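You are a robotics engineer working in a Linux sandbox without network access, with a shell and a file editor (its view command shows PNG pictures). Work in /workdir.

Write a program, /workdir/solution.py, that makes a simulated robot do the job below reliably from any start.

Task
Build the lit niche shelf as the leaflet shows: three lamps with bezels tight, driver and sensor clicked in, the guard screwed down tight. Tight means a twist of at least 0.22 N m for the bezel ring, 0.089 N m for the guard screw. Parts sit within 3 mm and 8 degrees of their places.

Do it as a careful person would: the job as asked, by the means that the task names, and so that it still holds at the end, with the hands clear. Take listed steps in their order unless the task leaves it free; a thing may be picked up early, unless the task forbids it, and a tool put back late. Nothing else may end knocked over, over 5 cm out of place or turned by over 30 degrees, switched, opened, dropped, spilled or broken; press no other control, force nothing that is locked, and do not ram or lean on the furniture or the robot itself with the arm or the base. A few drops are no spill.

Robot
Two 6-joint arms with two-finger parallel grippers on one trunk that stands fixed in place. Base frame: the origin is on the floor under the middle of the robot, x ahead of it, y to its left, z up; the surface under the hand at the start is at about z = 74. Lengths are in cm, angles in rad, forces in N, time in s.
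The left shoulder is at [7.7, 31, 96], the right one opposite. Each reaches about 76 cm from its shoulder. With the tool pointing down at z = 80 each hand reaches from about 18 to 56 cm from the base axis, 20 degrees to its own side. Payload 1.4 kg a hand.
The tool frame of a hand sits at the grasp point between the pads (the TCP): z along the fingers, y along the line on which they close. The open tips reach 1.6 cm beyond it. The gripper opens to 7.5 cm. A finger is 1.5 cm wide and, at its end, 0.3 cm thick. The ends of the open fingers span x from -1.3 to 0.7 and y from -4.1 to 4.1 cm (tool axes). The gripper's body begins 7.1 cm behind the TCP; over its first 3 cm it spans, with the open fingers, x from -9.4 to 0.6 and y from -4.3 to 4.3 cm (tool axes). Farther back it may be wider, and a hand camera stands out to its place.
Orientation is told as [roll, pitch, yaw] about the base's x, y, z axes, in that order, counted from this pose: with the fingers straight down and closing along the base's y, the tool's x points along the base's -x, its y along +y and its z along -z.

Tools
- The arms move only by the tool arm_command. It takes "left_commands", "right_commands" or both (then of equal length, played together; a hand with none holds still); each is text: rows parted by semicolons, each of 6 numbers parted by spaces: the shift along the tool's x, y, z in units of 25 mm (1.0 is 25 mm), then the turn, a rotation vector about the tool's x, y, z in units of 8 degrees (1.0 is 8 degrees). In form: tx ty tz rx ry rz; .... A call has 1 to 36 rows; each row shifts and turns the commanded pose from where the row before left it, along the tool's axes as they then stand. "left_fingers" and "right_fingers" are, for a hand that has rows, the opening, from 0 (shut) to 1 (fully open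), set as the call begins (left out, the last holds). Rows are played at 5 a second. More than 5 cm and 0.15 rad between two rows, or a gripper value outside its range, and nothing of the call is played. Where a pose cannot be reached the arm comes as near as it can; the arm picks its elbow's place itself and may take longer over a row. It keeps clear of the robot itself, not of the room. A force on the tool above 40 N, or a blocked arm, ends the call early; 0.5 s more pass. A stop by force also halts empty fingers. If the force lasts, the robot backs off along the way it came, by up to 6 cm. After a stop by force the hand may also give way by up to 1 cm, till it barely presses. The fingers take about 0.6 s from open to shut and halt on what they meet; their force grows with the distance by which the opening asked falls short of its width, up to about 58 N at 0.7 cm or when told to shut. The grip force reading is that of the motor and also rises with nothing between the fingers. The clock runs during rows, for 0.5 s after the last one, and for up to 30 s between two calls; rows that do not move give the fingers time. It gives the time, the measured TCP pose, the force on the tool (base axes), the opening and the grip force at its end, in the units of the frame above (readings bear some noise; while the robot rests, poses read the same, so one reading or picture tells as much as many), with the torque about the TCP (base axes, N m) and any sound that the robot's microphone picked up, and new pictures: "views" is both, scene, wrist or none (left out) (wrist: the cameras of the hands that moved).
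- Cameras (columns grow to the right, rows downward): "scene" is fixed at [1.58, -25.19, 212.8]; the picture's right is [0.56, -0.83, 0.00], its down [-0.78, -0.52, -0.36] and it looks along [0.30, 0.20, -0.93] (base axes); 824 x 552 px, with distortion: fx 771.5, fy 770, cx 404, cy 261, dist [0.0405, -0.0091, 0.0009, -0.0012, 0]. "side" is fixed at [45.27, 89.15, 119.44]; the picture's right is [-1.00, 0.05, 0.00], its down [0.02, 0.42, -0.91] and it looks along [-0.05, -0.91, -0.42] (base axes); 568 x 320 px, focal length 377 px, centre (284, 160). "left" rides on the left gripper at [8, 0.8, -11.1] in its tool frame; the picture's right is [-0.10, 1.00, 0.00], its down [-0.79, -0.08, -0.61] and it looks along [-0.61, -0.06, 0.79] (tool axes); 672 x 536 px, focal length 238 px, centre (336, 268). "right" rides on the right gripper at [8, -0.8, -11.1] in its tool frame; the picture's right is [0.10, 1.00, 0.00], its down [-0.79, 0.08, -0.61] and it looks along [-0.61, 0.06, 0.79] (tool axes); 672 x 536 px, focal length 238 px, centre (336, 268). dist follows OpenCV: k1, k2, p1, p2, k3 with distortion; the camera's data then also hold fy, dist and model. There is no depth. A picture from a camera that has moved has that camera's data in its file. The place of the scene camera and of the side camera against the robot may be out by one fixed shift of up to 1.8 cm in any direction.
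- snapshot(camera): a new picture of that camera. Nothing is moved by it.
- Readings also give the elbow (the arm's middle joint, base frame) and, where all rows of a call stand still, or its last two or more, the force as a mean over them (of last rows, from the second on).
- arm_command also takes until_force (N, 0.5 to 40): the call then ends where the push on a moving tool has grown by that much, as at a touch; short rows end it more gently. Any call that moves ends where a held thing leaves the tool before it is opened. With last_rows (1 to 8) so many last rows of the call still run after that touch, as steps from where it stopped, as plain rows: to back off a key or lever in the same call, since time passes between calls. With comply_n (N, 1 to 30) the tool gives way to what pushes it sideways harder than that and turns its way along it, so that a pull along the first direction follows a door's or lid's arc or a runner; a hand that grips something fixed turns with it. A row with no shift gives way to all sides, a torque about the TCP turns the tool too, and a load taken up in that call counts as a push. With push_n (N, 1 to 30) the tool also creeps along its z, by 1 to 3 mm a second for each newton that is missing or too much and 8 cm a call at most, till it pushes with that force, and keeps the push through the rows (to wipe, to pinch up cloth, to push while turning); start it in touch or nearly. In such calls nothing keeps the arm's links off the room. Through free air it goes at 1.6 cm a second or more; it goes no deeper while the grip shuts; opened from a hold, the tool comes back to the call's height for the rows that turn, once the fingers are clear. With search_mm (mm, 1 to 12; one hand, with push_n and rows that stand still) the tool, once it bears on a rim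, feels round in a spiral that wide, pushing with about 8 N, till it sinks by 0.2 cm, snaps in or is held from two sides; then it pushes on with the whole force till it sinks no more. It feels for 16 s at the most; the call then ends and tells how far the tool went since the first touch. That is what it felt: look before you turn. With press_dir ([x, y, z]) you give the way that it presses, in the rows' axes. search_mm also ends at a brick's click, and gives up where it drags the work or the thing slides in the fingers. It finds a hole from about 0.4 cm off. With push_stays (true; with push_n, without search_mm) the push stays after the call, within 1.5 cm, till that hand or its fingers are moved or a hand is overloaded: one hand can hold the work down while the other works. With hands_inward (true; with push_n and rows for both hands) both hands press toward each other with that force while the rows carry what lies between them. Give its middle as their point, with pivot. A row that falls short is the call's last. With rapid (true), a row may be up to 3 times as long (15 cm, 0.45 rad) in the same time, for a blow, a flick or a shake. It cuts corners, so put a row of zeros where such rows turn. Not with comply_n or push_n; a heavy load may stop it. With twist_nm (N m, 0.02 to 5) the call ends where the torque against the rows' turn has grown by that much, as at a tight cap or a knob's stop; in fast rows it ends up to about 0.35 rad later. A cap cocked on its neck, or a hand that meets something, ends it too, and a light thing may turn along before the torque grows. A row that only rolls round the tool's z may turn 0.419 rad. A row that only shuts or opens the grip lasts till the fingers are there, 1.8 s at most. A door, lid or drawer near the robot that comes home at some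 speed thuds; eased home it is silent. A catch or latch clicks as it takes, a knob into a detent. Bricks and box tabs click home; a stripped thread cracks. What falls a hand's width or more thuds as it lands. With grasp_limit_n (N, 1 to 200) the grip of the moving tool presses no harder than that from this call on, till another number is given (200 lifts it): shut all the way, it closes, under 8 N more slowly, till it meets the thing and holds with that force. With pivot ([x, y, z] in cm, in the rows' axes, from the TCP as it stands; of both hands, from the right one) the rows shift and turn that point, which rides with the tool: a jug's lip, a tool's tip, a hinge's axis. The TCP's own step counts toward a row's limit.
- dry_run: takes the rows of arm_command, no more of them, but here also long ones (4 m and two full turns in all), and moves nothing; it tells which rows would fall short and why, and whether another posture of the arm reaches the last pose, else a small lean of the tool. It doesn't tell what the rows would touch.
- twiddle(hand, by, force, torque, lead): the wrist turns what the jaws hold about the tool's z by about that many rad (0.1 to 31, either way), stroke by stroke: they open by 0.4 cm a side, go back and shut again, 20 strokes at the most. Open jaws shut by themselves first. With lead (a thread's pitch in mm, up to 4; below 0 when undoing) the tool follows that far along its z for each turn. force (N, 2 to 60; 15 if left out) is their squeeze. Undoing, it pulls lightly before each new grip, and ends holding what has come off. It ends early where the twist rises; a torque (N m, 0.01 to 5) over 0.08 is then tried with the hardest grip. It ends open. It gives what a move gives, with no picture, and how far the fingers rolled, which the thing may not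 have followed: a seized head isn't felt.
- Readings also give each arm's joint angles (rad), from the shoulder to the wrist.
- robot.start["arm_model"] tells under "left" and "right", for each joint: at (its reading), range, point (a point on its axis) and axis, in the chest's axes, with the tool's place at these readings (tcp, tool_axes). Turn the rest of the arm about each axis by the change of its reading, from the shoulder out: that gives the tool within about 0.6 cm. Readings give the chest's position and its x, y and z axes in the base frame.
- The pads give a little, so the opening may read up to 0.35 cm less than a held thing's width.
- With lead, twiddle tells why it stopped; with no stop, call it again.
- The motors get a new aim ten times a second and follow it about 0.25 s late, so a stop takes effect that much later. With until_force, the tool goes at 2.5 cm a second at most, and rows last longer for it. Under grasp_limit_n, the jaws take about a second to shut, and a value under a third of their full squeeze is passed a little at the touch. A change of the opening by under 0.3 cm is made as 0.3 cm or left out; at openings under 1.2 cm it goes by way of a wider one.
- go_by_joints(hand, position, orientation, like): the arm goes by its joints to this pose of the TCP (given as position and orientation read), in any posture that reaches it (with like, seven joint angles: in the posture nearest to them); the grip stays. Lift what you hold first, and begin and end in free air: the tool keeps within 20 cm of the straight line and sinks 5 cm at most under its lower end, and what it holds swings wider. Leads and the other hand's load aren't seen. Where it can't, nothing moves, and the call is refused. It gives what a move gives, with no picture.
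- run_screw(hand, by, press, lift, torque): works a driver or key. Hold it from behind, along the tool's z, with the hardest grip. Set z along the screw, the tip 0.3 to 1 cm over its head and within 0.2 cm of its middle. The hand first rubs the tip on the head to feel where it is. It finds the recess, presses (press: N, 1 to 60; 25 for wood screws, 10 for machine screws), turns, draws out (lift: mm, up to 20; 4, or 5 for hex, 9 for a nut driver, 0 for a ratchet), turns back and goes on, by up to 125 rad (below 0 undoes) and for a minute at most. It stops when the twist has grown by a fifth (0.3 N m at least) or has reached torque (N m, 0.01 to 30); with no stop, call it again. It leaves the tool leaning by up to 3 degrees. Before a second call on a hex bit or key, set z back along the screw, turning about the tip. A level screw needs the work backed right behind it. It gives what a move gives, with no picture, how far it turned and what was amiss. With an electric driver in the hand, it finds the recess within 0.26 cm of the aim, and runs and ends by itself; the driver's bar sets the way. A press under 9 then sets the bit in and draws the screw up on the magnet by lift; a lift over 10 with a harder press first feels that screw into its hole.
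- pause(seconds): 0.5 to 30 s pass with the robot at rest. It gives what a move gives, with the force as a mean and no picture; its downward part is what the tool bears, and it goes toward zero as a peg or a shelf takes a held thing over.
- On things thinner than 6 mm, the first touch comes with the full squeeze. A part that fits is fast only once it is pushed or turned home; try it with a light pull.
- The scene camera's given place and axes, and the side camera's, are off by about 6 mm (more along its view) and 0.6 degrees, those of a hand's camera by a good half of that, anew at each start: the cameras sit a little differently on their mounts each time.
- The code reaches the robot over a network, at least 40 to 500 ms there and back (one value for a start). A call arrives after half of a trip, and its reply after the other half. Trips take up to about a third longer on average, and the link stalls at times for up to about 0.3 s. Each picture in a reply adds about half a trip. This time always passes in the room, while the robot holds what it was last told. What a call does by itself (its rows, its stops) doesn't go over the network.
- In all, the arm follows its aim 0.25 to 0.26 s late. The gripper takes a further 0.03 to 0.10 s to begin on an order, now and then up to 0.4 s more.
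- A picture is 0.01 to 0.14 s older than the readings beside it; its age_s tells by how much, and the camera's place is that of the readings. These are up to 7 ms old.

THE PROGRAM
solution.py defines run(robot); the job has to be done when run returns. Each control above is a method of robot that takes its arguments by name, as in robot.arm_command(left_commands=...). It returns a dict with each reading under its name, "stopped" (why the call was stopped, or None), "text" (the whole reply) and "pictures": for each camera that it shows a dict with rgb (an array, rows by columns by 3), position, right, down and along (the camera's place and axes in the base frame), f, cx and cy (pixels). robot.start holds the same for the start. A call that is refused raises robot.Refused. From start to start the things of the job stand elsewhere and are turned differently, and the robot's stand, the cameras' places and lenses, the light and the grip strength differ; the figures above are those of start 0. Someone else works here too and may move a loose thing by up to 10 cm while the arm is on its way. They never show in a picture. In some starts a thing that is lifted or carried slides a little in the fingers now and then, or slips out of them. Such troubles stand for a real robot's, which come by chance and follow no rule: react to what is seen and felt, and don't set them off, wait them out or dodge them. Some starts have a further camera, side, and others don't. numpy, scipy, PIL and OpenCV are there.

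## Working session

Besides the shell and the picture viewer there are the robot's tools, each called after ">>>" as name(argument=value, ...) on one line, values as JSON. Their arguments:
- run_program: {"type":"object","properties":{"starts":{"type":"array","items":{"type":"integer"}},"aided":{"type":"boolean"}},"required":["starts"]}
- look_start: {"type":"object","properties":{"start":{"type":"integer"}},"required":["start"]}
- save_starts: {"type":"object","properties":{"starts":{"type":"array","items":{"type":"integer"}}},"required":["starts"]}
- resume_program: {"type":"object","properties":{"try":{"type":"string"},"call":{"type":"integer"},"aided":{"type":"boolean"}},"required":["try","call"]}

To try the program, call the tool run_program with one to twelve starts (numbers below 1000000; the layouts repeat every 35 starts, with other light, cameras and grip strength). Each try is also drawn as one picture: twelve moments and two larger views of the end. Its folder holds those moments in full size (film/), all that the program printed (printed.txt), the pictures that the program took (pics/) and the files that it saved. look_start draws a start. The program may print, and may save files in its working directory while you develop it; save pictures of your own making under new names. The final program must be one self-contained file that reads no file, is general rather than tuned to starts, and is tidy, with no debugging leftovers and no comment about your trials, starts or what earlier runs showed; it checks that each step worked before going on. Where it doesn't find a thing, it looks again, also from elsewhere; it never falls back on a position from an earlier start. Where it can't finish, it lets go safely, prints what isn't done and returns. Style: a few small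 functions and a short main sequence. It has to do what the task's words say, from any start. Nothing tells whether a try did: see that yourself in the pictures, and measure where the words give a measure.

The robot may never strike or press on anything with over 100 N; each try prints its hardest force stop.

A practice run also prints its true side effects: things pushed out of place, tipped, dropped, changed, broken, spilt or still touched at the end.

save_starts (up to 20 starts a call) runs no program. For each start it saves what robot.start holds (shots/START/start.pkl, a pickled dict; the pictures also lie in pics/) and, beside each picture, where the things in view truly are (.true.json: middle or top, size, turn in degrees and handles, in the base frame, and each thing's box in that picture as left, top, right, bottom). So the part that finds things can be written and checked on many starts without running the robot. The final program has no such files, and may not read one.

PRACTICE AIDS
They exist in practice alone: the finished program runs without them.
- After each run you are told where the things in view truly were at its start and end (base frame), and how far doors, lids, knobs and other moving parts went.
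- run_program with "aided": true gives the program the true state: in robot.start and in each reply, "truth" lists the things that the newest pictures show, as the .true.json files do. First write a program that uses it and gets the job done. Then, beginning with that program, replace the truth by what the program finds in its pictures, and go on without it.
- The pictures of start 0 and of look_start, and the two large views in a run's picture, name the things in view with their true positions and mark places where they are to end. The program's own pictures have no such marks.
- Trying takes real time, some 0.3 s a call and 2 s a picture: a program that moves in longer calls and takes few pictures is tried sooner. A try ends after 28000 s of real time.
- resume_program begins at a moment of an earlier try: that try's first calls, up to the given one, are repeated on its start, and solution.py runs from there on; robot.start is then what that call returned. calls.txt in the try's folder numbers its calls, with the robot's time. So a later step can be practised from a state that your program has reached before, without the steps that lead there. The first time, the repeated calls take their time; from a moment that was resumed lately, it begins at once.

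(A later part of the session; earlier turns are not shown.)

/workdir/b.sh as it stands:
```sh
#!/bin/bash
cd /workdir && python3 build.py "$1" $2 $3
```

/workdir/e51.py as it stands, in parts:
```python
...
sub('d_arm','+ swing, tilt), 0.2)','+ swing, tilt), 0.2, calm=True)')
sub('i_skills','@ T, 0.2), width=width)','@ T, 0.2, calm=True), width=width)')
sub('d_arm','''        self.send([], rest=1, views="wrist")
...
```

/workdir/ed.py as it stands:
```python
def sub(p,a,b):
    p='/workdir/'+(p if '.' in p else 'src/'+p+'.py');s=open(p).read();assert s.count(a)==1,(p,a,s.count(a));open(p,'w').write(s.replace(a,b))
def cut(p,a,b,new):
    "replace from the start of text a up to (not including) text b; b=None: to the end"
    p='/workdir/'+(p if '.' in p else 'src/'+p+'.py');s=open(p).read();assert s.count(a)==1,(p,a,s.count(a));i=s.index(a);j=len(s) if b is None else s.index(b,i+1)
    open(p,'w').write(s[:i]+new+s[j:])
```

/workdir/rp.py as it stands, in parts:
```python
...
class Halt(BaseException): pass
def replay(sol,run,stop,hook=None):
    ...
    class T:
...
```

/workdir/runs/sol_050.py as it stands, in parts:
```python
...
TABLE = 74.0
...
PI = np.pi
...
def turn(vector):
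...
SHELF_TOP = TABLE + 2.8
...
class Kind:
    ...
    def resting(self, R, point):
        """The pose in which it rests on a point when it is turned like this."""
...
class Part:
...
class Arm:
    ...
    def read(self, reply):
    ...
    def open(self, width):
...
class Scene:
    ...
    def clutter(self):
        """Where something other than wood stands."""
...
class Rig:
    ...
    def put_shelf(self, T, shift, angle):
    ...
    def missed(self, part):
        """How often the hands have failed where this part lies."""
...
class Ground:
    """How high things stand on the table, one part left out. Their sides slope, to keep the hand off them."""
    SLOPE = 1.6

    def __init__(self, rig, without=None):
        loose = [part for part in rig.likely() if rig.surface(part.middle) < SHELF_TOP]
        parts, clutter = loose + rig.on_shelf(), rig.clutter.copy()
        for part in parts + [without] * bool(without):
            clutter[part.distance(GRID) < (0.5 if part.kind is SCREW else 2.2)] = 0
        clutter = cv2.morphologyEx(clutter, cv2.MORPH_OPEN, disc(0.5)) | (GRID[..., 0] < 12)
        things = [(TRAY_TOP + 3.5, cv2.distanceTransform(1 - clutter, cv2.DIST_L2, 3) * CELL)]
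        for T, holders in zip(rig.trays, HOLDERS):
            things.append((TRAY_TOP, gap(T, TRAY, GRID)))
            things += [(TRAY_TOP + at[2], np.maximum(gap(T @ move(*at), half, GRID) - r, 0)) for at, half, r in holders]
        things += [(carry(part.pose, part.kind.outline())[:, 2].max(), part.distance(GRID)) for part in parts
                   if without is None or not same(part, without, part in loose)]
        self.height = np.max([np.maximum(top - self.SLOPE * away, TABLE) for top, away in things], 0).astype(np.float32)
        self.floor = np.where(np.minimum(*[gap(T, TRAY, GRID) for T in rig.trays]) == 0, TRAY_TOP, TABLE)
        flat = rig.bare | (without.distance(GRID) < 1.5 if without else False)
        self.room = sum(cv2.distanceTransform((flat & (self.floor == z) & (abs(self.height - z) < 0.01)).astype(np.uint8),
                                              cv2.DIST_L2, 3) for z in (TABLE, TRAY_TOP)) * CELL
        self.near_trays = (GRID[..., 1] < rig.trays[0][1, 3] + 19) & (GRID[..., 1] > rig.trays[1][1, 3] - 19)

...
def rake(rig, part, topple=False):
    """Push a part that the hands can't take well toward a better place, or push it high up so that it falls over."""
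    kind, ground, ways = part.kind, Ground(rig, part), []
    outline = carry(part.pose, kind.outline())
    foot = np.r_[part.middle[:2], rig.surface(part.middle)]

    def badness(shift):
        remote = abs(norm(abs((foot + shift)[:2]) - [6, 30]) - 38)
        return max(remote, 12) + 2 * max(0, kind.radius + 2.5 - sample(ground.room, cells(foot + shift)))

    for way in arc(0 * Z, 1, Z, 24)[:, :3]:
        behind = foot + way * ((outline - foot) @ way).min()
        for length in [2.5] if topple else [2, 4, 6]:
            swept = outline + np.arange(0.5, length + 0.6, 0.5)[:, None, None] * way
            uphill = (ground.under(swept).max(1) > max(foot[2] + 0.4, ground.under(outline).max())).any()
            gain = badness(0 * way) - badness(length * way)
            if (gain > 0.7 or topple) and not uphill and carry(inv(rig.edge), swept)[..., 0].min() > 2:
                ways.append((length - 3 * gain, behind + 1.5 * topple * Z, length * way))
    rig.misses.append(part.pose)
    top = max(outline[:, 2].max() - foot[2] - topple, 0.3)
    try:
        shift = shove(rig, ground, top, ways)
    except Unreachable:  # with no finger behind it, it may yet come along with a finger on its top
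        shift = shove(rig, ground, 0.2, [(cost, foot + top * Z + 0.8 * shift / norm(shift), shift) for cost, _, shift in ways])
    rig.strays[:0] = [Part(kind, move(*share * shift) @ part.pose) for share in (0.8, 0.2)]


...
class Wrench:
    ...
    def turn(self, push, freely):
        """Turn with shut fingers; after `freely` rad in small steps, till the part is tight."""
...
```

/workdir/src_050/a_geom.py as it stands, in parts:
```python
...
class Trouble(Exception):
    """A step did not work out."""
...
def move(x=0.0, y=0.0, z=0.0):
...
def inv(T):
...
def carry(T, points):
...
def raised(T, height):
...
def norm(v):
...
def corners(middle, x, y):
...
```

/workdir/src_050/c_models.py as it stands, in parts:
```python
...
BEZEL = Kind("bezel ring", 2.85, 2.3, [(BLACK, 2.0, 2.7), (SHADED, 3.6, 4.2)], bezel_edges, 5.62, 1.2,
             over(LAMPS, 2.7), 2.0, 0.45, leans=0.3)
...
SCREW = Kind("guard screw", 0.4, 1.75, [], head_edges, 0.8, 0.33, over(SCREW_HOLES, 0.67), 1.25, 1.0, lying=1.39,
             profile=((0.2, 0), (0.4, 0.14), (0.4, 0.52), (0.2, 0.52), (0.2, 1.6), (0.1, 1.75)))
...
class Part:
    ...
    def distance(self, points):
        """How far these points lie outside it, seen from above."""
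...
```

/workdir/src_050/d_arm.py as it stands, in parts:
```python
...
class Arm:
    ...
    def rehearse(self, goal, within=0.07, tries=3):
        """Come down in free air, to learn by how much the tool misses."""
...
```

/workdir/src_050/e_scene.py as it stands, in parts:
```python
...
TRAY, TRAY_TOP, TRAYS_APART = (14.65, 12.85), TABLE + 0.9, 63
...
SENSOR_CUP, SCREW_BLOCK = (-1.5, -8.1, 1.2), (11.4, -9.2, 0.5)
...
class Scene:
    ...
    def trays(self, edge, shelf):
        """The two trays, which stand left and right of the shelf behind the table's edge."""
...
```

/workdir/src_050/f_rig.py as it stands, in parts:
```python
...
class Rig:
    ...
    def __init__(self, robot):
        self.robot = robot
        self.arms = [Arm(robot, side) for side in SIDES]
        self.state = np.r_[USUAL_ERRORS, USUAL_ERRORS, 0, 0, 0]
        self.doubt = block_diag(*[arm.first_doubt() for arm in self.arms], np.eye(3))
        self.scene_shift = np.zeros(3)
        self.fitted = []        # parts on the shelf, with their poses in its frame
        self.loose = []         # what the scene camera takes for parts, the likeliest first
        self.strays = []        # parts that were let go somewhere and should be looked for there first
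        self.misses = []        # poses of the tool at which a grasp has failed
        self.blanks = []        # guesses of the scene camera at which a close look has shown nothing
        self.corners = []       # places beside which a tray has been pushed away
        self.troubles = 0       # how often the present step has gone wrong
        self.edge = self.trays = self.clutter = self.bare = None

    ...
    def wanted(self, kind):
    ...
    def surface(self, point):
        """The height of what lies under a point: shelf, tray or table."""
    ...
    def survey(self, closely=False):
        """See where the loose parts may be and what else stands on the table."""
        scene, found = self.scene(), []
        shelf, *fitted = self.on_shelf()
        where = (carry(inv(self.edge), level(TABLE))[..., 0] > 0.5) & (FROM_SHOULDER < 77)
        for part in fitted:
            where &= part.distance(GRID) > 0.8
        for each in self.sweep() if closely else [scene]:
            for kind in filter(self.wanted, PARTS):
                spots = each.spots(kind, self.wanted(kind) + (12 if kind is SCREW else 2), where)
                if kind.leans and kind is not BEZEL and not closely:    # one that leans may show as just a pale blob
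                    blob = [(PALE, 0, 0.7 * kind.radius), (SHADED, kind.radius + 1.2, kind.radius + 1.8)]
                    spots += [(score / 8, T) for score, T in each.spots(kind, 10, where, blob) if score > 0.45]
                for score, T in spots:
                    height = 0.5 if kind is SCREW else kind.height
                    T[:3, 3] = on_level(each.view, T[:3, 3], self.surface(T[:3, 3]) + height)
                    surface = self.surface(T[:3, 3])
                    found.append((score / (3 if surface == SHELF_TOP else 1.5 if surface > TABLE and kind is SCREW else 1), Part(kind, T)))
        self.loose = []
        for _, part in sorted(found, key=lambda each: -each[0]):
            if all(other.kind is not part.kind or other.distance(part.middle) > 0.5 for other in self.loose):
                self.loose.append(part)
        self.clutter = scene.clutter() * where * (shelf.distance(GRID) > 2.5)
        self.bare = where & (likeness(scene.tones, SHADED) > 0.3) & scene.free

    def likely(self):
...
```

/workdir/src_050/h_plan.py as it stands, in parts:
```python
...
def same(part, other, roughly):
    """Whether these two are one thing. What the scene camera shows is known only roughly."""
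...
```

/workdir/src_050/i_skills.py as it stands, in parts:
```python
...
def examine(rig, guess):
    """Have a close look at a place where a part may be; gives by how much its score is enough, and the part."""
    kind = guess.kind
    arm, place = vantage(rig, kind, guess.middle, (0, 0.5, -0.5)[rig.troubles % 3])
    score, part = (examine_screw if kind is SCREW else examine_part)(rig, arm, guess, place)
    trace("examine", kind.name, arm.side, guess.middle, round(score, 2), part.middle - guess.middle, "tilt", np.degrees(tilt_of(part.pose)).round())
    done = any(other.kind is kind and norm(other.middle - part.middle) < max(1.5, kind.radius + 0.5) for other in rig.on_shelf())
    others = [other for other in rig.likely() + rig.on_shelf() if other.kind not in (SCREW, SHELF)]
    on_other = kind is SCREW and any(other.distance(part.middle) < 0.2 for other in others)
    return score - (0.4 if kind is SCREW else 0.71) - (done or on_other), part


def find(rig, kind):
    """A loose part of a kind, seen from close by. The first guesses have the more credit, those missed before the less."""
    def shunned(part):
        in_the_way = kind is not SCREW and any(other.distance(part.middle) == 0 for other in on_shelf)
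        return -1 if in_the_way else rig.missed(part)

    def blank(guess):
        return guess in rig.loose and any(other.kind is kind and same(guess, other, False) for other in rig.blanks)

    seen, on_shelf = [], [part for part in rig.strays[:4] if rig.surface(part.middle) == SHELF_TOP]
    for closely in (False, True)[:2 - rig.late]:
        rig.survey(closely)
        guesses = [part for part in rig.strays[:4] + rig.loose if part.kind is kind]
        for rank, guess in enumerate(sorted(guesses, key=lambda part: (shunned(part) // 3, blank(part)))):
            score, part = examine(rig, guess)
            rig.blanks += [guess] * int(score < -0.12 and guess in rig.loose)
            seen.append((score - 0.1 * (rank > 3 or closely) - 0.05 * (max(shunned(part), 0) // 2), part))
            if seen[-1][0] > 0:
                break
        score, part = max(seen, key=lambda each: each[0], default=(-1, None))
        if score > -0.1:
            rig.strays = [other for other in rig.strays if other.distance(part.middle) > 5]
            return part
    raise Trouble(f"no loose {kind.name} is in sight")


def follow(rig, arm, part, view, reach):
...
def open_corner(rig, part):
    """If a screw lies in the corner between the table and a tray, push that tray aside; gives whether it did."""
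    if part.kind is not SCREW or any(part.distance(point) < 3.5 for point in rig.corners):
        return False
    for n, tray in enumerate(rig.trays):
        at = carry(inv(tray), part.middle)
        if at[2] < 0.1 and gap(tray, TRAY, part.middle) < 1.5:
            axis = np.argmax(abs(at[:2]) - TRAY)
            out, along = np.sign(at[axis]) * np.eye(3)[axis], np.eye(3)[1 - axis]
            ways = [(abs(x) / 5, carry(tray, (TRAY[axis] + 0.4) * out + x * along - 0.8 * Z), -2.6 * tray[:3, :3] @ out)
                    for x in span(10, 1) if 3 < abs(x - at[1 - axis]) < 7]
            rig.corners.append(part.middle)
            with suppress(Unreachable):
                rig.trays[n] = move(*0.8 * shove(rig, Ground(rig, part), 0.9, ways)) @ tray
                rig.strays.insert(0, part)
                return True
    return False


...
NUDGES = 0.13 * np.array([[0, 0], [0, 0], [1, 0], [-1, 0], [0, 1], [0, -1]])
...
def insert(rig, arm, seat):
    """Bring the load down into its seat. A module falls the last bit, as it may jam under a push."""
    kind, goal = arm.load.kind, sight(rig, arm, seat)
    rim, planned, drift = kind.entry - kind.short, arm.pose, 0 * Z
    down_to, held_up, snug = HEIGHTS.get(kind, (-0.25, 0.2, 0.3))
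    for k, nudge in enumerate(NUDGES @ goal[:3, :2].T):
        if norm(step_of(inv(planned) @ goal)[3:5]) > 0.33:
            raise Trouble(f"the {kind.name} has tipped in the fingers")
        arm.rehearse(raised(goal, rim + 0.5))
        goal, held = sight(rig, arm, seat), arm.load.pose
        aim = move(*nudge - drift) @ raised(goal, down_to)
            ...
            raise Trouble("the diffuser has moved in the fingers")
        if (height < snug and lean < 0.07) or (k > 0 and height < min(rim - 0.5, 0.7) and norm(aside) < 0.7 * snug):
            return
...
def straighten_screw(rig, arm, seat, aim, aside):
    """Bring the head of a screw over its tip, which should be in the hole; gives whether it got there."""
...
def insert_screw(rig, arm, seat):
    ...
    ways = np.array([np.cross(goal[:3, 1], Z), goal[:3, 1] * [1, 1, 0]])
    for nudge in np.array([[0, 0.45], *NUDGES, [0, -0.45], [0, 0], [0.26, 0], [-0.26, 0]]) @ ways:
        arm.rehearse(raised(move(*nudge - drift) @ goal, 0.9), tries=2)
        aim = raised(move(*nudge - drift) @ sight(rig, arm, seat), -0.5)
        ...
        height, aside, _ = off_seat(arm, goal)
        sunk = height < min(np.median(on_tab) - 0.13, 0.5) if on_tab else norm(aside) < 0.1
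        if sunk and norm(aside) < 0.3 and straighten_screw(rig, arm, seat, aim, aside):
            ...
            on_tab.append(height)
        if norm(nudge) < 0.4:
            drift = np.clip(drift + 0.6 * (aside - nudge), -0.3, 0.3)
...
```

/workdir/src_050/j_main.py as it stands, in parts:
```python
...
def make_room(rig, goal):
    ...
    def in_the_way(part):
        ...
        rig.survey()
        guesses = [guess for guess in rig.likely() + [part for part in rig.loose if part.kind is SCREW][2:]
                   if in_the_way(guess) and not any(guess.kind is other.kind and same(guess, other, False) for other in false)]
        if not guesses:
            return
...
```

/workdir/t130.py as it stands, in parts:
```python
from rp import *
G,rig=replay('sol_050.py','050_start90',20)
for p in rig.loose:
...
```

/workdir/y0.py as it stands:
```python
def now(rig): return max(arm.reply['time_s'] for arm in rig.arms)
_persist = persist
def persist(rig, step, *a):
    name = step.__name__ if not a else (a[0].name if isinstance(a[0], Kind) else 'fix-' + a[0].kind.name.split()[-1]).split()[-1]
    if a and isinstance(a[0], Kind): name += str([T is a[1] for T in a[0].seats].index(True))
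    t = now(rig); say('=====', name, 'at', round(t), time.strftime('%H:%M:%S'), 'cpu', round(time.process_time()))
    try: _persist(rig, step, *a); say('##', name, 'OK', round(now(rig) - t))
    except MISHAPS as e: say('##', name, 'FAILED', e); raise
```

```bash
cd /workdir && grep -n "examine guard screw\|=====.*screw\|TROUBLE\|shove\|plan guard" runs/050_start88/out.txt | sed -n 1,50p | cut -c1-190; grep "goal" runs/050_start88/out.txt; grep -n "centre " runs/050_start88/out.txt | tail -2
```

```text
20:  22    examine guard screw right [ 32.4 -22.9  74.5] 0.26 [3.4 0.9 0.6] tilt 0.0
610: 873 ===== screw0 at 1845 19:36:56 cpu 190
611: 878    examine guard screw right [ 21.3 -14.9  73.6] 0.25 [1.7 2.6 0.6] tilt 80.0
614: 882    examine guard screw right [ 51.5 -51.   73.6] 0.49 [-0.6  0.4  1. ] tilt 80.0
615: 882    plan guard screw [ 51.5 -49.9  74.7] tilt 80.0 right direct inf best 9.7 take 1.2 hand tilt 16.0 (array([44. , -9.6, 74.5]), np.float64(80.0))
626: 893    TROUBLE the fingers did not get the guard screw
630: 904    examine guard screw right [ 50.9 -50.9  75. ] 0.54 [ 0.   0.4 -0.6] tilt 80.0
637: 907    plan guard screw [ 51.4 -49.7  74.5] tilt 80.0 right direct inf best 11.8 take 3.3 hand tilt 15.0 (array([44. , -9.6, 74.5]), np.float64(80.0))
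648: 930    examine guard screw right [ 44.  -10.5  74.4] 0.49 [ 0.  -0.1  0.1] tilt 80.0
649: 930    plan guard screw [44.  -9.7 74.6] tilt 80.0 left direct 4.2 best 4.2 take 2.3 hand tilt 44.0 None
682: 962    TROUBLE the guard screw is not where it was
689: 971    shove left [39.1  5.7 79.2] [-5.2 -0.  -0. ] 0.0 tilt 0.0 lean 0.0
691: 974    shove down [ 0.3 -0.2  0.9]
692: 975    shove end 0 [ 0.3  1.6 -8.4] [1.4, -1.4, -1.5]
693: 981    examine guard screw left [33.4  5.  76.8] 0.22 [1.9 0.9 0.9] tilt 180.0
694: 983    examine guard screw left [77.6 36.6 73.6] 0.1 [ 2.4 -1.8  1.3] tilt 80.0
697: 989    examine guard screw right [ 66.4 -36.6  73.6] 0.47 [-0.9  0.4  0.9] tilt 80.0
704: 992    plan guard screw [ 66.3 -36.4  74.7] tilt 80.0 right direct inf best 11.2 take 1.6 hand tilt 34.0 (array([44. , -4.1, 74.5]), np.float64(80.0))
716:1018    examine guard screw right [44.2 -4.9 74.4] 0.58 [ 0.3 -0.5 -0.1] tilt 80.0
717:1018    plan guard screw [44.5 -4.6 74.4] tilt 80.0 left direct 4.2 best 4.2 take 2.3 hand tilt 44.0 None
781:1064 ===== screw1 at 2290 19:44:05 cpu 217
784:1071    examine guard screw left [33.4  5.  76.8] 0.66 [3.1 0.4 0.8] tilt 0.0
785:1073    examine guard screw left [73.  27.7 73.6] 0.08 [0.9 1.8 0.7] tilt 80.0
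786:1075    examine guard screw left [72.2  7.4 73.6] 0.1 [1.9 1.2 1. ] tilt 80.0
787:1077    examine guard screw left [72.2 20.2 73.6] 0.06 [-0.6 -1.3  0.7] tilt 80.0
788:1081    examine guard screw right [67.4 -7.7 73.6] 0.07 [-3.  -2.7  0.5] tilt 80.0
789:1085    examine guard screw left [67.1  1.5 73.6] 0.13 [3.1 1.8 0.8] tilt 80.0
790:1089    examine guard screw right [ 22.3 -40.4  74.5] 0.24 [-0.2  0.9  0.7] tilt 80.0
791:1093    examine guard screw left [22.5 21.7 74.5] 0.13 [-1.  -0.4  1.3] tilt 0.0
792:1097    examine guard screw right [ 22.3 -32.8  74.5] 0.19 [-0.1  0.4  0.6] tilt 80.0
793:1101    examine guard screw left [28.6 13.1 74.5] 0.1 [-0.7 -0.3  0.7] tilt 80.0
794:1105    examine guard screw right [ 25.6 -11.9  76.4] 0.17 [-2.9 -3.   0.7] tilt 80.0
795:1107    examine guard screw right [31.8 -5.2 76.4] 0.19 [-1.4 -1.5  0.7] tilt 80.0
796:1111    examine guard screw left [77.6 36.6 73.6] 0.06 [1.7 1.4 0.7] tilt 80.0
797:1117    examine guard screw right [ 21.3 -15.1  73.6] 0.12 [1.3 3.4 0.7] tilt 80.0
800:1144    examine guard screw left [33.4  5.  76.8] 0.71 [3.  0.4 0.8] tilt 0.0
801:1146    examine guard screw left [65.8 16.  73.6] 0.09 [ 0.8 -0.9  0.7] tilt 80.0
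802:1150    examine guard screw right [ 47.9 -35.   74.5] 0.02 [-0.2  0.8  0.7] tilt 80.0
803:1152    examine guard screw right [ 48.2 -33.4  74.5] 0.02 [3.1 3.2 1.1] tilt 80.0
804:1158    examine guard screw left [25.6 23.5 74.5] 0.21 [ 0.5 -0.6  0.3] tilt 80.0
805:1160    examine guard screw left [21.8 28.1 74.5] 0.14 [-0.2 -1.8  1.1] tilt 0.0
806:1162    examine guard screw left [29.5 37.4 74.5] 0.11 [-0.9 -3.6  0.6] tilt 80.0
807:1164    examine guard screw left [19.8 69.9 73.6] 0.12 [-0.2  1.1  0.7] tilt 80.0
808:1168    examine guard screw left [26.1 32.2 74.5] 0.26 [ 0.8 -0.2  0.7] tilt 80.0
809:1172    examine guard screw right [67.2 -9.4 73.6] 0.11 [1.2 3.2 1.6] tilt 0.0
810:1174    examine guard screw right [ 43.9 -20.4  73.6] 0.03 [-0.3 -0.1  0.7] tilt 80.0
811:1180    examine guard screw left [38.  13.7 74.5] 0.22 [ 0.8 -3.5  0.4] tilt 180.0
812:1184    examine guard screw right [ 52.9 -37.9  73.6] 0.02 [ 2.2 -1.6  1.2] tilt 0.0
815:1190    examine guard screw left [33.   4.6 76.4] 0.68 [3.5 0.9 1.2] tilt 0.0
816:1194    examine guard screw right [ 30.4 -12.4  76.4] 0.17 [-0.8  0.1  0.7] tilt 80.0
  17    goal [32.  -5.2 76.8] -1.5707963267948966 from [35.2 -5.4 76.8] -1.5939013081720186
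    self.send([self.aim_at(T) for T in path + [goal]], **options)
461: 648    centre right 27 [ 276.8 -146.8  798.2] -90.3
470: 659    centre right 27 [ 276.5 -146.9  798.2] -90.5
```

```bash
cd /workdir && grep -n "examine guard screw.* 0\.[4-9]\|=====.*screw\|TROUBLE\|shove\|plan guard" runs/050_start88/out.txt | sed -n 28,70p | cut -c1-190; sed -n 816,835p runs/050_start88/out.txt | cut -c1-200
```

```text
793:1101    examine guard screw left [28.6 13.1 74.5] 0.1 [-0.7 -0.3  0.7] tilt 80.0
794:1105    examine guard screw right [ 25.6 -11.9  76.4] 0.17 [-2.9 -3.   0.7] tilt 80.0
795:1107    examine guard screw right [31.8 -5.2 76.4] 0.19 [-1.4 -1.5  0.7] tilt 80.0
796:1111    examine guard screw left [77.6 36.6 73.6] 0.06 [1.7 1.4 0.7] tilt 80.0
797:1117    examine guard screw right [ 21.3 -15.1  73.6] 0.12 [1.3 3.4 0.7] tilt 80.0
800:1144    examine guard screw left [33.4  5.  76.8] 0.71 [3.  0.4 0.8] tilt 0.0
801:1146    examine guard screw left [65.8 16.  73.6] 0.09 [ 0.8 -0.9  0.7] tilt 80.0
802:1150    examine guard screw right [ 47.9 -35.   74.5] 0.02 [-0.2  0.8  0.7] tilt 80.0
804:1158    examine guard screw left [25.6 23.5 74.5] 0.21 [ 0.5 -0.6  0.3] tilt 80.0
806:1162    examine guard screw left [29.5 37.4 74.5] 0.11 [-0.9 -3.6  0.6] tilt 80.0
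807:1164    examine guard screw left [19.8 69.9 73.6] 0.12 [-0.2  1.1  0.7] tilt 80.0
808:1168    examine guard screw left [26.1 32.2 74.5] 0.26 [ 0.8 -0.2  0.7] tilt 80.0
810:1174    examine guard screw right [ 43.9 -20.4  73.6] 0.03 [-0.3 -0.1  0.7] tilt 80.0
811:1180    examine guard screw left [38.  13.7 74.5] 0.22 [ 0.8 -3.5  0.4] tilt 180.0
815:1190    examine guard screw left [33.   4.6 76.4] 0.68 [3.5 0.9 1.2] tilt 0.0
816:1194    examine guard screw right [ 30.4 -12.4  76.4] 0.17 [-0.8  0.1  0.7] tilt 80.0
817:1196    examine guard screw right [25.6 -2.4 76.4] 0.2 [-2.8 -2.6  0.7] tilt 80.0
819:1200    examine guard screw right [33.2 -5.1 76.4] 0.16 [-2.1 -1.5  0.7] tilt 80.0
820:1202    examine guard screw right [ 29.  -11.1  76.4] 0.15 [-2.3  2.8  0.7] tilt 80.0
821:1206    examine guard screw left [22.2 29.  74.5] 0.15 [-0.3 -2.8  0.7] tilt 80.0
823:1210    examine guard screw left [30.8 13.5 74.5] 0.08 [-3.  -0.8  0.7] tilt 80.0
825:1216    examine guard screw left [28.7 16.9 74.5] 0.08 [-0.8  1.1  0.7] tilt 80.0
829:1226    examine guard screw left [40.9 14.2 73.6] 0.43 [-1.5 -3.9  0.9] tilt 80.0
830:1228    examine guard screw left [29.3 30.6 74.5] 0.1 [-0.7  3.3  0.7] tilt 80.0
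831:1232    examine guard screw left [26.1 26.1 74.5] 0.18 [ 2.7 -1.5  0.9] tilt 80.0
832:1234    examine guard screw left [37.2 33.8 74.5] 0.08 [-0.1  0.1  0.6] tilt 80.0
833:1236    examine guard screw left [25.6 19.5 74.5] 0.09 [3.  1.1 0.7] tilt 80.0
834:1240    examine guard screw right [ 32.8 -10.2  76.4] 0.22 [3.1 0.7 1.3] tilt 180.0
835:1244    examine guard screw left [29.  25.3 74.5] 0.1 [-0.4 -0.2  0.7] tilt 80.0
836:1248    examine guard screw right [ 33.8 -24.2  74.5] 0.05 [-2.6  2.9  0.9] tilt 80.0
837:1250    examine guard screw right [25.8 -9.2 76.4] 0.18 [-3.2  2.5  0.7] tilt 80.0
839:1254    examine guard screw right [ 32.8 -11.4  76.4] 0.13 [-3.2 -1.2  0.7] tilt 80.0
840:1256    examine guard screw right [32.8 -9.  76.4] 0.13 [-2.3  2.3  0.6] tilt 80.0
841:1258    examine guard screw right [ 32.8 -12.6  76.4] 0.16 [-3.1 -0.1  0.7] tilt 80.0
842:1264    examine guard screw left [33.2  1.7 76.4] 0.15 [2.1 4.  0.7] tilt 80.0
843:1268    examine guard screw right [ 22.2 -39.8  74.5] 0.26 [-0.1  0.3  0.7] tilt 80.0
846:1278    examine guard screw right [ 22.4 -32.3  74.5] 0.19 [-0.3 -0.1  0.7] tilt 80.0
847:1278    plan guard screw [40.2 10.4 74.7] tilt 80.0 left direct inf best inf take inf hand tilt 148.0 None
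848:1278    shove left [38.6 10.3 76.6] [4.8 0.6 0. ] 2.6 tilt 17.0 lean 17.0
850:1283    shove down [1.9 3.6 8.3]
851:1284    shove end 0 [-1.2 -0.5 -6.2] [-7.7, 5.3, 0.3]
854:1292    examine guard screw left [42.4 10.7 74.5] 0.56 [-3.2 -0.5 -0.1] tilt 80.0
855:1292    plan guard screw [40.  10.4 74.6] tilt 80.0 left direct inf best inf take inf hand tilt 148.0 None
1194    examine guard screw right [ 30.4 -12.4  76.4] 0.17 [-0.8  0.1  0.7] tilt 80.0
1196    examine guard screw right [25.6 -2.4 76.4] 0.2 [-2.8 -2.6  0.7] tilt 80.0
1198    examine guard screw right [ 49.4 -25.1  73.6] 0.24 [-1.9 -2.2  1.6] tilt 80.0
1200    examine guard screw right [33.2 -5.1 76.4] 0.16 [-2.1 -1.5  0.7] tilt 80.0
1202    examine guard screw right [ 29.  -11.1  76.4] 0.15 [-2.3  2.8  0.7] tilt 80.0
1206    examine guard screw left [22.2 29.  74.5] 0.15 [-0.3 -2.8  0.7] tilt 80.0
1208    examine guard screw left [49.1 14.7 73.6] 0.03 [3.  2.4 1.6] tilt 80.0
1210    examine guard screw left [30.8 13.5 74.5] 0.08 [-3.  -0.8  0.7] tilt 80.0
1214    examine guard screw left [26.1  1.  76.4] 0.19 [-3.4  2.8 -2.1] tilt 80.0
1216    examine guard screw left [28.7 16.9 74.5] 0.08 [-0.8  1.1  0.7] tilt 80.0
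1220    examine guard screw right [33.2 -3.4 76.4] 0.15 [-3.4  0.3  1.2] tilt 180.0
1226    settle guard screw [0.6 4.6 4.6 8. ] [40.4 10.3 74.5]
1226    settle guard screw [ 16.5  23.  155.1  20.4] [40.2 10.4 74.7]
1226    examine guard screw left [40.9 14.2 73.6] 0.43 [-1.5 -3.9  0.9] tilt 80.0
1228    examine guard screw left [29.3 30.6 74.5] 0.1 [-0.7  3.3  0.7] tilt 80.0
1232    examine guard screw left [26.1 26.1 74.5] 0.18 [ 2.7 -1.5  0.9] tilt 80.0
1234    examine guard screw left [37.2 33.8 74.5] 0.08 [-0.1  0.1  0.6] tilt 80.0
1236    examine guard screw left [25.6 19.5 74.5] 0.09 [3.  1.1 0.7] tilt 80.0
1240    examine guard screw right [ 32.8 -10.2  76.4] 0.22 [3.1 0.7 1.3] tilt 180.0
1244    examine guard screw left [29.  25.3 74.5] 0.1 [-0.4 -0.2  0.7] tilt 80.0
```

```bash
cd /workdir && cat > e1.py <<'E'
from ed import *
sub('f_rig','self.wanted(kind) + (12 if kind is SCREW else 2), where)','self.wanted(kind) + {SCREW: 12, BEZEL: 2 if closely else 8}.get(kind, 2), where)')
sub('f_rig','self.corners = []       # places beside which a tray has been pushed away','self.corners = []       # the sides from which the trays have been pushed')
sub('j_main','''        guesses = [guess for guess in rig.likely() + [part for part in rig.loose if part.kind is SCREW][2:]
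                   if in_the_way(guess) and not any(guess.kind is other.kind and same(guess, other, False) for other in false)]
''','''        likely = rig.likely()
        guesses = [guess for guess in likely + [part for part in rig.loose if part.kind in (SCREW, BEZEL) and part not in likely]
                   if in_the_way(guess) and not any(guess.kind is other.kind and same(guess, other, False) for other in false)]
''')
sub('i_skills','if (height < snug and lean < 0.07) or','if (height < snug + 0.09 * (k > 0) and lean < 0.07) or')
cut('i_skills','    for nudge in np.array([[0, 0.45]','        arm.rehearse(raised(move(*nudge - drift)','    for k, nudge in enumerate(np.array([[0, 0.45], *NUDGES, [0, -0.45], [0, 0], [0.26, 0], [-0.26, 0]]) @ ways):\n')
cut('i_skills','        sunk = height < min(np.median','        if norm(nudge) < 0.4:','''        drop = np.median(on_tab) - height if on_tab else np.nan
        sunk = drop > (0.19 if k < 7 else 0.13) and height < 0.5 if on_tab else norm(aside) < 0.1
        if sunk and norm(aside) < 0.3 and straighten_screw(rig, arm, seat, aim, aside):
            return
        if norm(aside) > 0.3 or drop < 0.11:
            on_tab.append(height)
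''')
sub('i_skills','''    on_other = kind is SCREW and any(other.distance(part.middle) < 0.2 for other in others)
    return score - (0.4 if kind is SCREW else 0.71) - (done or on_other), part''','''    in_cup = not part.lies and norm((part.middle - carry(rig.trays[1], SENSOR_CUP))[:2]) < 2.5
    mistaken = kind is SCREW and (in_cup or any(other.distance(part.middle) < 0.2 for other in others))
    return score - (0.4 if kind is SCREW else 0.71) - (done or mistaken), part''')
sub('i_skills','''            return part
    raise Trouble(f"no loose''','''            return part
        if any(open_corner(rig, guess) for guess in guesses if rig.surface(guess.middle - 1.5 * X) > rig.surface(guess.middle + 1.5 * X)):
            return find(rig, kind)      # the far edge of a tray may have hidden it
    raise Trouble(f"no loose''')
cut('i_skills','    if part.kind is not SCREW or any(part.distance(point) < 3.5','            out, along = np.sign','''    for n, tray in enumerate(rig.trays):
        at = carry(inv(tray), part.middle)
        axis = np.argmax(abs(at[:2]) - TRAY)
        side = n, axis, at[axis] > 0
        if part.kind is SCREW and at[2] < 0.1 and abs(abs(at[axis]) - TRAY[axis]) < 1.5 and side not in rig.corners:
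''')
sub('i_skills','rig.corners.append(part.middle)','rig.corners.append(side)')
E
python3 e1.py && sed -n '/^def open_corner/,/^def sweep_tab/p' src/i_skills.py; cat t131.py | head -40; python3 t131.py 050 | cut -c1-200
```

```text
def open_corner(rig, part):
    """If a screw lies in the corner between the table and a tray, push that tray aside; gives whether it did."""
    for n, tray in enumerate(rig.trays):
        at = carry(inv(tray), part.middle)
        axis = np.argmax(abs(at[:2]) - TRAY)
        side = n, axis, at[axis] > 0
        if part.kind is SCREW and at[2] < 0.1 and abs(abs(at[axis]) - TRAY[axis]) < 1.5 and side not in rig.corners:
            out, along = np.sign(at[axis]) * np.eye(3)[axis], np.eye(3)[1 - axis]
            ways = [(abs(x) / 5, carry(tray, (TRAY[axis] + 0.4) * out + x * along - 0.8 * Z), -2.6 * tray[:3, :3] @ out)
                    for x in span(10, 1) if 3 < abs(x - at[1 - axis]) < 7]
            rig.corners.append(side)
            with suppress(Unreachable):
                rig.trays[n] = move(*0.8 * shove(rig, Ground(rig, part), 0.9, ways)) @ tray
                rig.strays.insert(0, part)
                return True
    return False


def sweep_tab(rig, seat):
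import re,glob,sys,numpy as np
num=lambda s:np.array(s.split(),float)
for f in sorted(sum([glob.glob(f'/workdir/runs/{r}_*/out.txt') for r in sys.argv[1:]],[])):
    stage='';seq=None
    for l in open(f):
        if '=====' in l: stage=l.split()[2]
        if not stage.startswith('screw'): continue
        if ' shut ' in l: seq=[];loads=[];first=l.split()[0]
        if seq is None: continue
        b=re.findall(r'\[(.*?)\]',l)
        if ' load ' in l: loads.append(num(b[0]))
        if 'off seat' in l: v=num(b[0]);seq.append('%.1f(%.1f)'%(v[2],np.hypot(*v[:2])))
        if seq and ('track guard screw' in l or 'TROUBLE' in l):
            ok=l.split()[4] if 'track' in l else 'NO'
            print(f[14:-8].replace('start',''),first,'OK ' if ok!='NO' and float(ok)>0.5 else 'BAD','l%.1f'%loads[0][0],'%.1f'%np.sum(loads[1:],0)[0],' '.join(seq)[:120]);seq=None
050_111 881 BAD l0.3 0.0 5.1(5.8) 3.7(1.2) 3.7(1.3) 3.7(1.3) 3.7(1.1)
050_111 944 OK  l1.2 -0.8 -2.4(4.8) -3.5(3.6) -1.9(1.9) -2.1(0.9) -2.6(0.7) -2.3(1.6) -5.0(0.3)
050_82 853 OK  l0.6 1.5 -0.9(4.1) 0.7(0.8) 0.8(0.2) 0.9(1.1) 0.6(0.8) -0.1(3.9) 1.3(2.2) 1.3(3.0) 1.1(1.1) 0.6(3.4) -0.8(2.8) -0.8(2.7) -3.2(0.3
050_82 942 BAD l0.9 0.1 2.8(8.6) 3.2(3.5) 3.5(3.1) 3.8(0.6) 3.4(1.7) 3.3(2.2) 3.5(1.5) 4.2(4.1) 3.1(1.9) 3.8(1.6) 2.1(4.7)
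050_82 1061 OK  l1.1 0.0 -0.6(5.6) -2.7(0.5)
050_83 865 OK  l1.0 -0.4 0.8(4.8) 0.4(1.9) 0.5(1.4) 0.8(2.2) -1.6(0.0)
050_83 1006 OK  l0.8 -0.6 1.9(3.4) -0.8(0.5)
050_84 795 OK  l0.5 -0.1 2.7(3.4) 0.2(0.6)
050_84 903 OK  l0.4 -1.0 4.1(5.4) 1.5(0.8)
050_85 887 OK  l0.4 -0.3 1.7(4.5) 0.4(2.1) 0.7(1.3) 1.0(2.6) -1.1(0.4)
050_85 965 OK  l0.7 0.0 2.9(5.6) 2.4(5.7) 2.2(4.6) 2.2(2.9) -0.1(0.3)
050_87 911 OK  l0.8 0.8 0.6(4.3) 0.4(1.5) -2.6(0.5)
050_87 1023 OK  l0.5 0.0 2.8(5.0) 0.3(0.0)
050_88 944 BAD l1.2 0.4 0.1(4.3) -1.5(0.6)
050_88 1032 OK  l0.7 -0.4 2.4(4.1) 1.6(0.3) 0.5(1.7) 0.6(1.6) 0.5(1.5) 0.5(1.3) -1.6(0.4)
050_91 868 OK  l0.6 0.0 1.1(5.3) -0.0(0.6) -1.3(0.6)
050_91 930 OK  l1.0 0.5 1.2(5.4) -0.9(0.6)
050_92 940 OK  l0.7 0.1 0.2(4.2) -2.4(0.3)
050_92 986 OK  l0.5 0.1 2.2(4.8) -0.7(0.6)
050_93 866 BAD l0.1 -0.6 4.3(5.5) 2.7(0.4)
050_93 938 OK  l0.7 -0.3 2.8(3.8) 1.0(0.3)
```

```bash
cd /workdir && cat > e2.py <<'E'
from ed import *
sub('h_plan','''    SLOPE = 1.6

    def __init__(self, rig, without=None):''','''
    def __init__(self, rig, without=None, slope=1.6):''')
sub('h_plan','top - self.SLOPE * away','top - slope * away')
sub('i_skills','''    kind, ground, ways = part.kind, Ground(rig, part), []
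''','''    closer = rig.missed(part) % 3   # after a miss, the fingers go closer to what stands beside it
    kind, ground, ways = part.kind, Ground(rig, part, 1.6 + 2.5 * closer), []
''')
sub('i_skills','''                ways.append((length - 3 * gain, behind + 1.5 * topple * Z, length * way))
''','''                ways += [(length - 3 * gain + 3 * abs(aside), behind + aside * np.cross(way, Z) + 1.5 * topple * Z, length * way)
                         for aside in ([-0.25, 0, 0.25] if closer else [0])]
''')
E
python3 e2.py; cat > t134.py <<'E'
from rp import *
import glob,time
G,rig=replay('sol_050.py','050_start88',19)
for f in ['h_plan','i_skills']: exec(open(f'src/{f}.py').read(),G)
G.update(rig=rig,time=time)
exec('''
rig.put_shelf(move(32,-5.2,SHELF_TOP)@turn(-PI/2*Z),.1,.01); rig.loose=[]; rig.clutter[:]=0
print([T[:3,3] for T in rig.trays])
class Done(Exception): pass
def trace(w,*a):
    if w=='shove': print(a); raise Done
for pos,yaw in (((39.4,10.25),0),((39.4,10.6),1.57),((33,10.25),0),((41,0),1.57),((41.3,0),0)):
  for n in range(3):
    part=Part(SCREW,SCREW.resting(turn(yaw*Z)@turn(SCREW.lying*Y),np.r_[pos,TABLE])); rig.misses=[part.pose]*n
    t=time.time();print(pos,yaw,n,end=' ')
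    try: rake(rig,part)
    except Done: pass
    except Unreachable as e: print(e)
    print('    ',round(time.time()-t),'s')
''',G)
E
python3 t134.py 2>&1 | sed 's/np.float64//g;s/array//g' | tail -40
```

```text
Traceback (most recent call last):
  File "/workdir/t134.py", line 6, in <module>
    exec('''
    ~~~~^^^^
  File "<string>", line 2, in <module>
TypeError: 'NoneType' object does not support item assignment
```

```bash
cd /workdir && sed -i "s/'050_start88',19/'050_start88',21/" t134.py && python3 t134.py 2>&1 | sed 's/np.float64//g;s/array//g' | tail -40
```

```text
[([36.5, 25.6, 74.9]), ([ 36.5, -36.1,  74.9])]
(39.4, 10.25) 0 0 ('left', ([38.7, 10.3, 76.4]), ([6.7, 0.9, 0. ]), (6.8), 'tilt', (17.0), 'lean', (17.0))
     0 s
(39.4, 10.25) 0 1 ('left', ([42. , 10.4, 75.6]), ([-2.6,  1.1,  0. ]), (0.2), 'tilt', (17.0), 'lean', (0.0))
     1 s
(39.4, 10.25) 0 2 ('left', ([41.6, 10. , 75.5]), ([-2.6,  1.1,  0. ]), (-1.4), 'tilt', (0.0), 'lean', (0.0))
     1 s
(39.4, 10.6) 1.57 0 ('left', ([37.9, 11.8, 75.6]), ([ 6.7, -0.9,  0. ]), (6.0), 'tilt', (17.0), 'lean', (-15.0))
     0 s
(39.4, 10.6) 1.57 1 ('left', ([37.4, 11.4, 75.6]), ([2.8, 0.4, 0. ]), (-0.8), 'tilt', (17.0), 'lean', (-8.0))
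     1 s
(39.4, 10.6) 1.57 2 ('left', ([37.2, 10.6, 75.5]), ([2.8, 0.4, 0. ]), (0.2), 'tilt', (0.0), 'lean', (0.0))
     0 s
(33, 10.25) 0 0 ('right', ([32.4, 10.1, 76.3]), ([0.9, 6.7, 0. ]), (6.6), 'tilt', (46.0), 'lean', (21.0))
     0 s
(33, 10.25) 0 1 ('left', ([31.1, 11.4, 75.5]), ([4.8, 0.6, 0. ]), (11.3), 'tilt', (34.0), 'lean', (-29.0))
     1 s
(33, 10.25) 0 2 ('left', ([31.1, 11.4, 75.5]), ([4.8, 0.6, 0. ]), (5.5), 'tilt', (34.0), 'lean', (-29.0))
     1 s
(41, 0) 1.57 0 ('left', ([40.8,  0.6, 76.3]), ([ 6.7, -0.9,  0. ]), (10.4), 'tilt', (46.0), 'lean', (21.0))
     0 s
(41, 0) 1.57 1 ('left', ([40.8, -0.1, 76.5]), ([6.7, 0.9, 0. ]), (6.6), 'tilt', (17.0), 'lean', (0.0))
     1 s
(41, 0) 1.57 2 ('left', ([40.8, -0.1, 76.5]), ([6.7, 0.9, 0. ]), (4.7), 'tilt', (17.0), 'lean', (0.0))
     0 s
(41.3, 0) 0 0 ('left', ([41.1,  0.6, 76.3]), ([6.7, 0.9, 0. ]), (2.7), 'tilt', (46.0), 'lean', (21.0))
     0 s
(41.3, 0) 0 1 ('left', ([41.1, -0.1, 76.5]), ([6.7, 0.9, 0. ]), (-0.5), 'tilt', (17.0), 'lean', (0.0))
     1 s
(41.3, 0) 0 2 ('left', ([41.1, -0.1, 76.5]), ([6.7, 0.9, 0. ]), (0.9), 'tilt', (17.0), 'lean', (0.0))
     0 s
```

```bash
cd /workdir && ./b.sh y0.py && cp solution.py runs/sol_051.py && cp -r src src_051 && timeout 500 python3 t129.py 2>&1 | tail -8; python3 release.py /tmp/rel.py
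```

```text
lamp housing [37.766 34.915 77.5  ] tilt 0.0 left direct 0.0 best 0.0 take 0.0 hand tilt 0.0 None elbow 1.7 0.4
lamp housing [38.261 52.76  77.5  ] tilt 0.0 left direct 0.0 best 0.0 take 0.0 hand tilt 0.0 None elbow 1.9 0.4
diffuser [56.193 41.076 76.1  ] tilt 0.0 left direct 0.5 best 0.5 take 0.5 hand tilt 0.0 None elbow 1.32 0.5
diffuser [60.903 30.318 75.2  ] tilt 0.0 left direct 2.2 best 2.2 take 0.6 hand tilt 18.0 None elbow 1.94 0.5
diffuser [59.207 50.119 76.1  ] tilt 0.0 left direct 3.6 best 3.6 take 2.9 hand tilt 12.0 None elbow 1.85 0.5
bezel ring [ 38.671 -12.034  77.2  ] tilt 0.0 right direct 0.5 best 0.5 take 0.0 hand tilt 0.0 None elbow 1.3 0.5
bezel ring [ 37.677 -21.23   77.2  ] tilt 0.0 right direct 3.7 best 3.7 take 0.7 hand tilt 24.0 None elbow 1.23 0.5
bezel ring [27.633 30.014 76.3  ] tilt 0.0 left direct 2.8 best 2.8 take 2.6 hand tilt 6.0 None elbow 1.92 0.5
unused in spots {'score'}
2465 lines; longest 145
```

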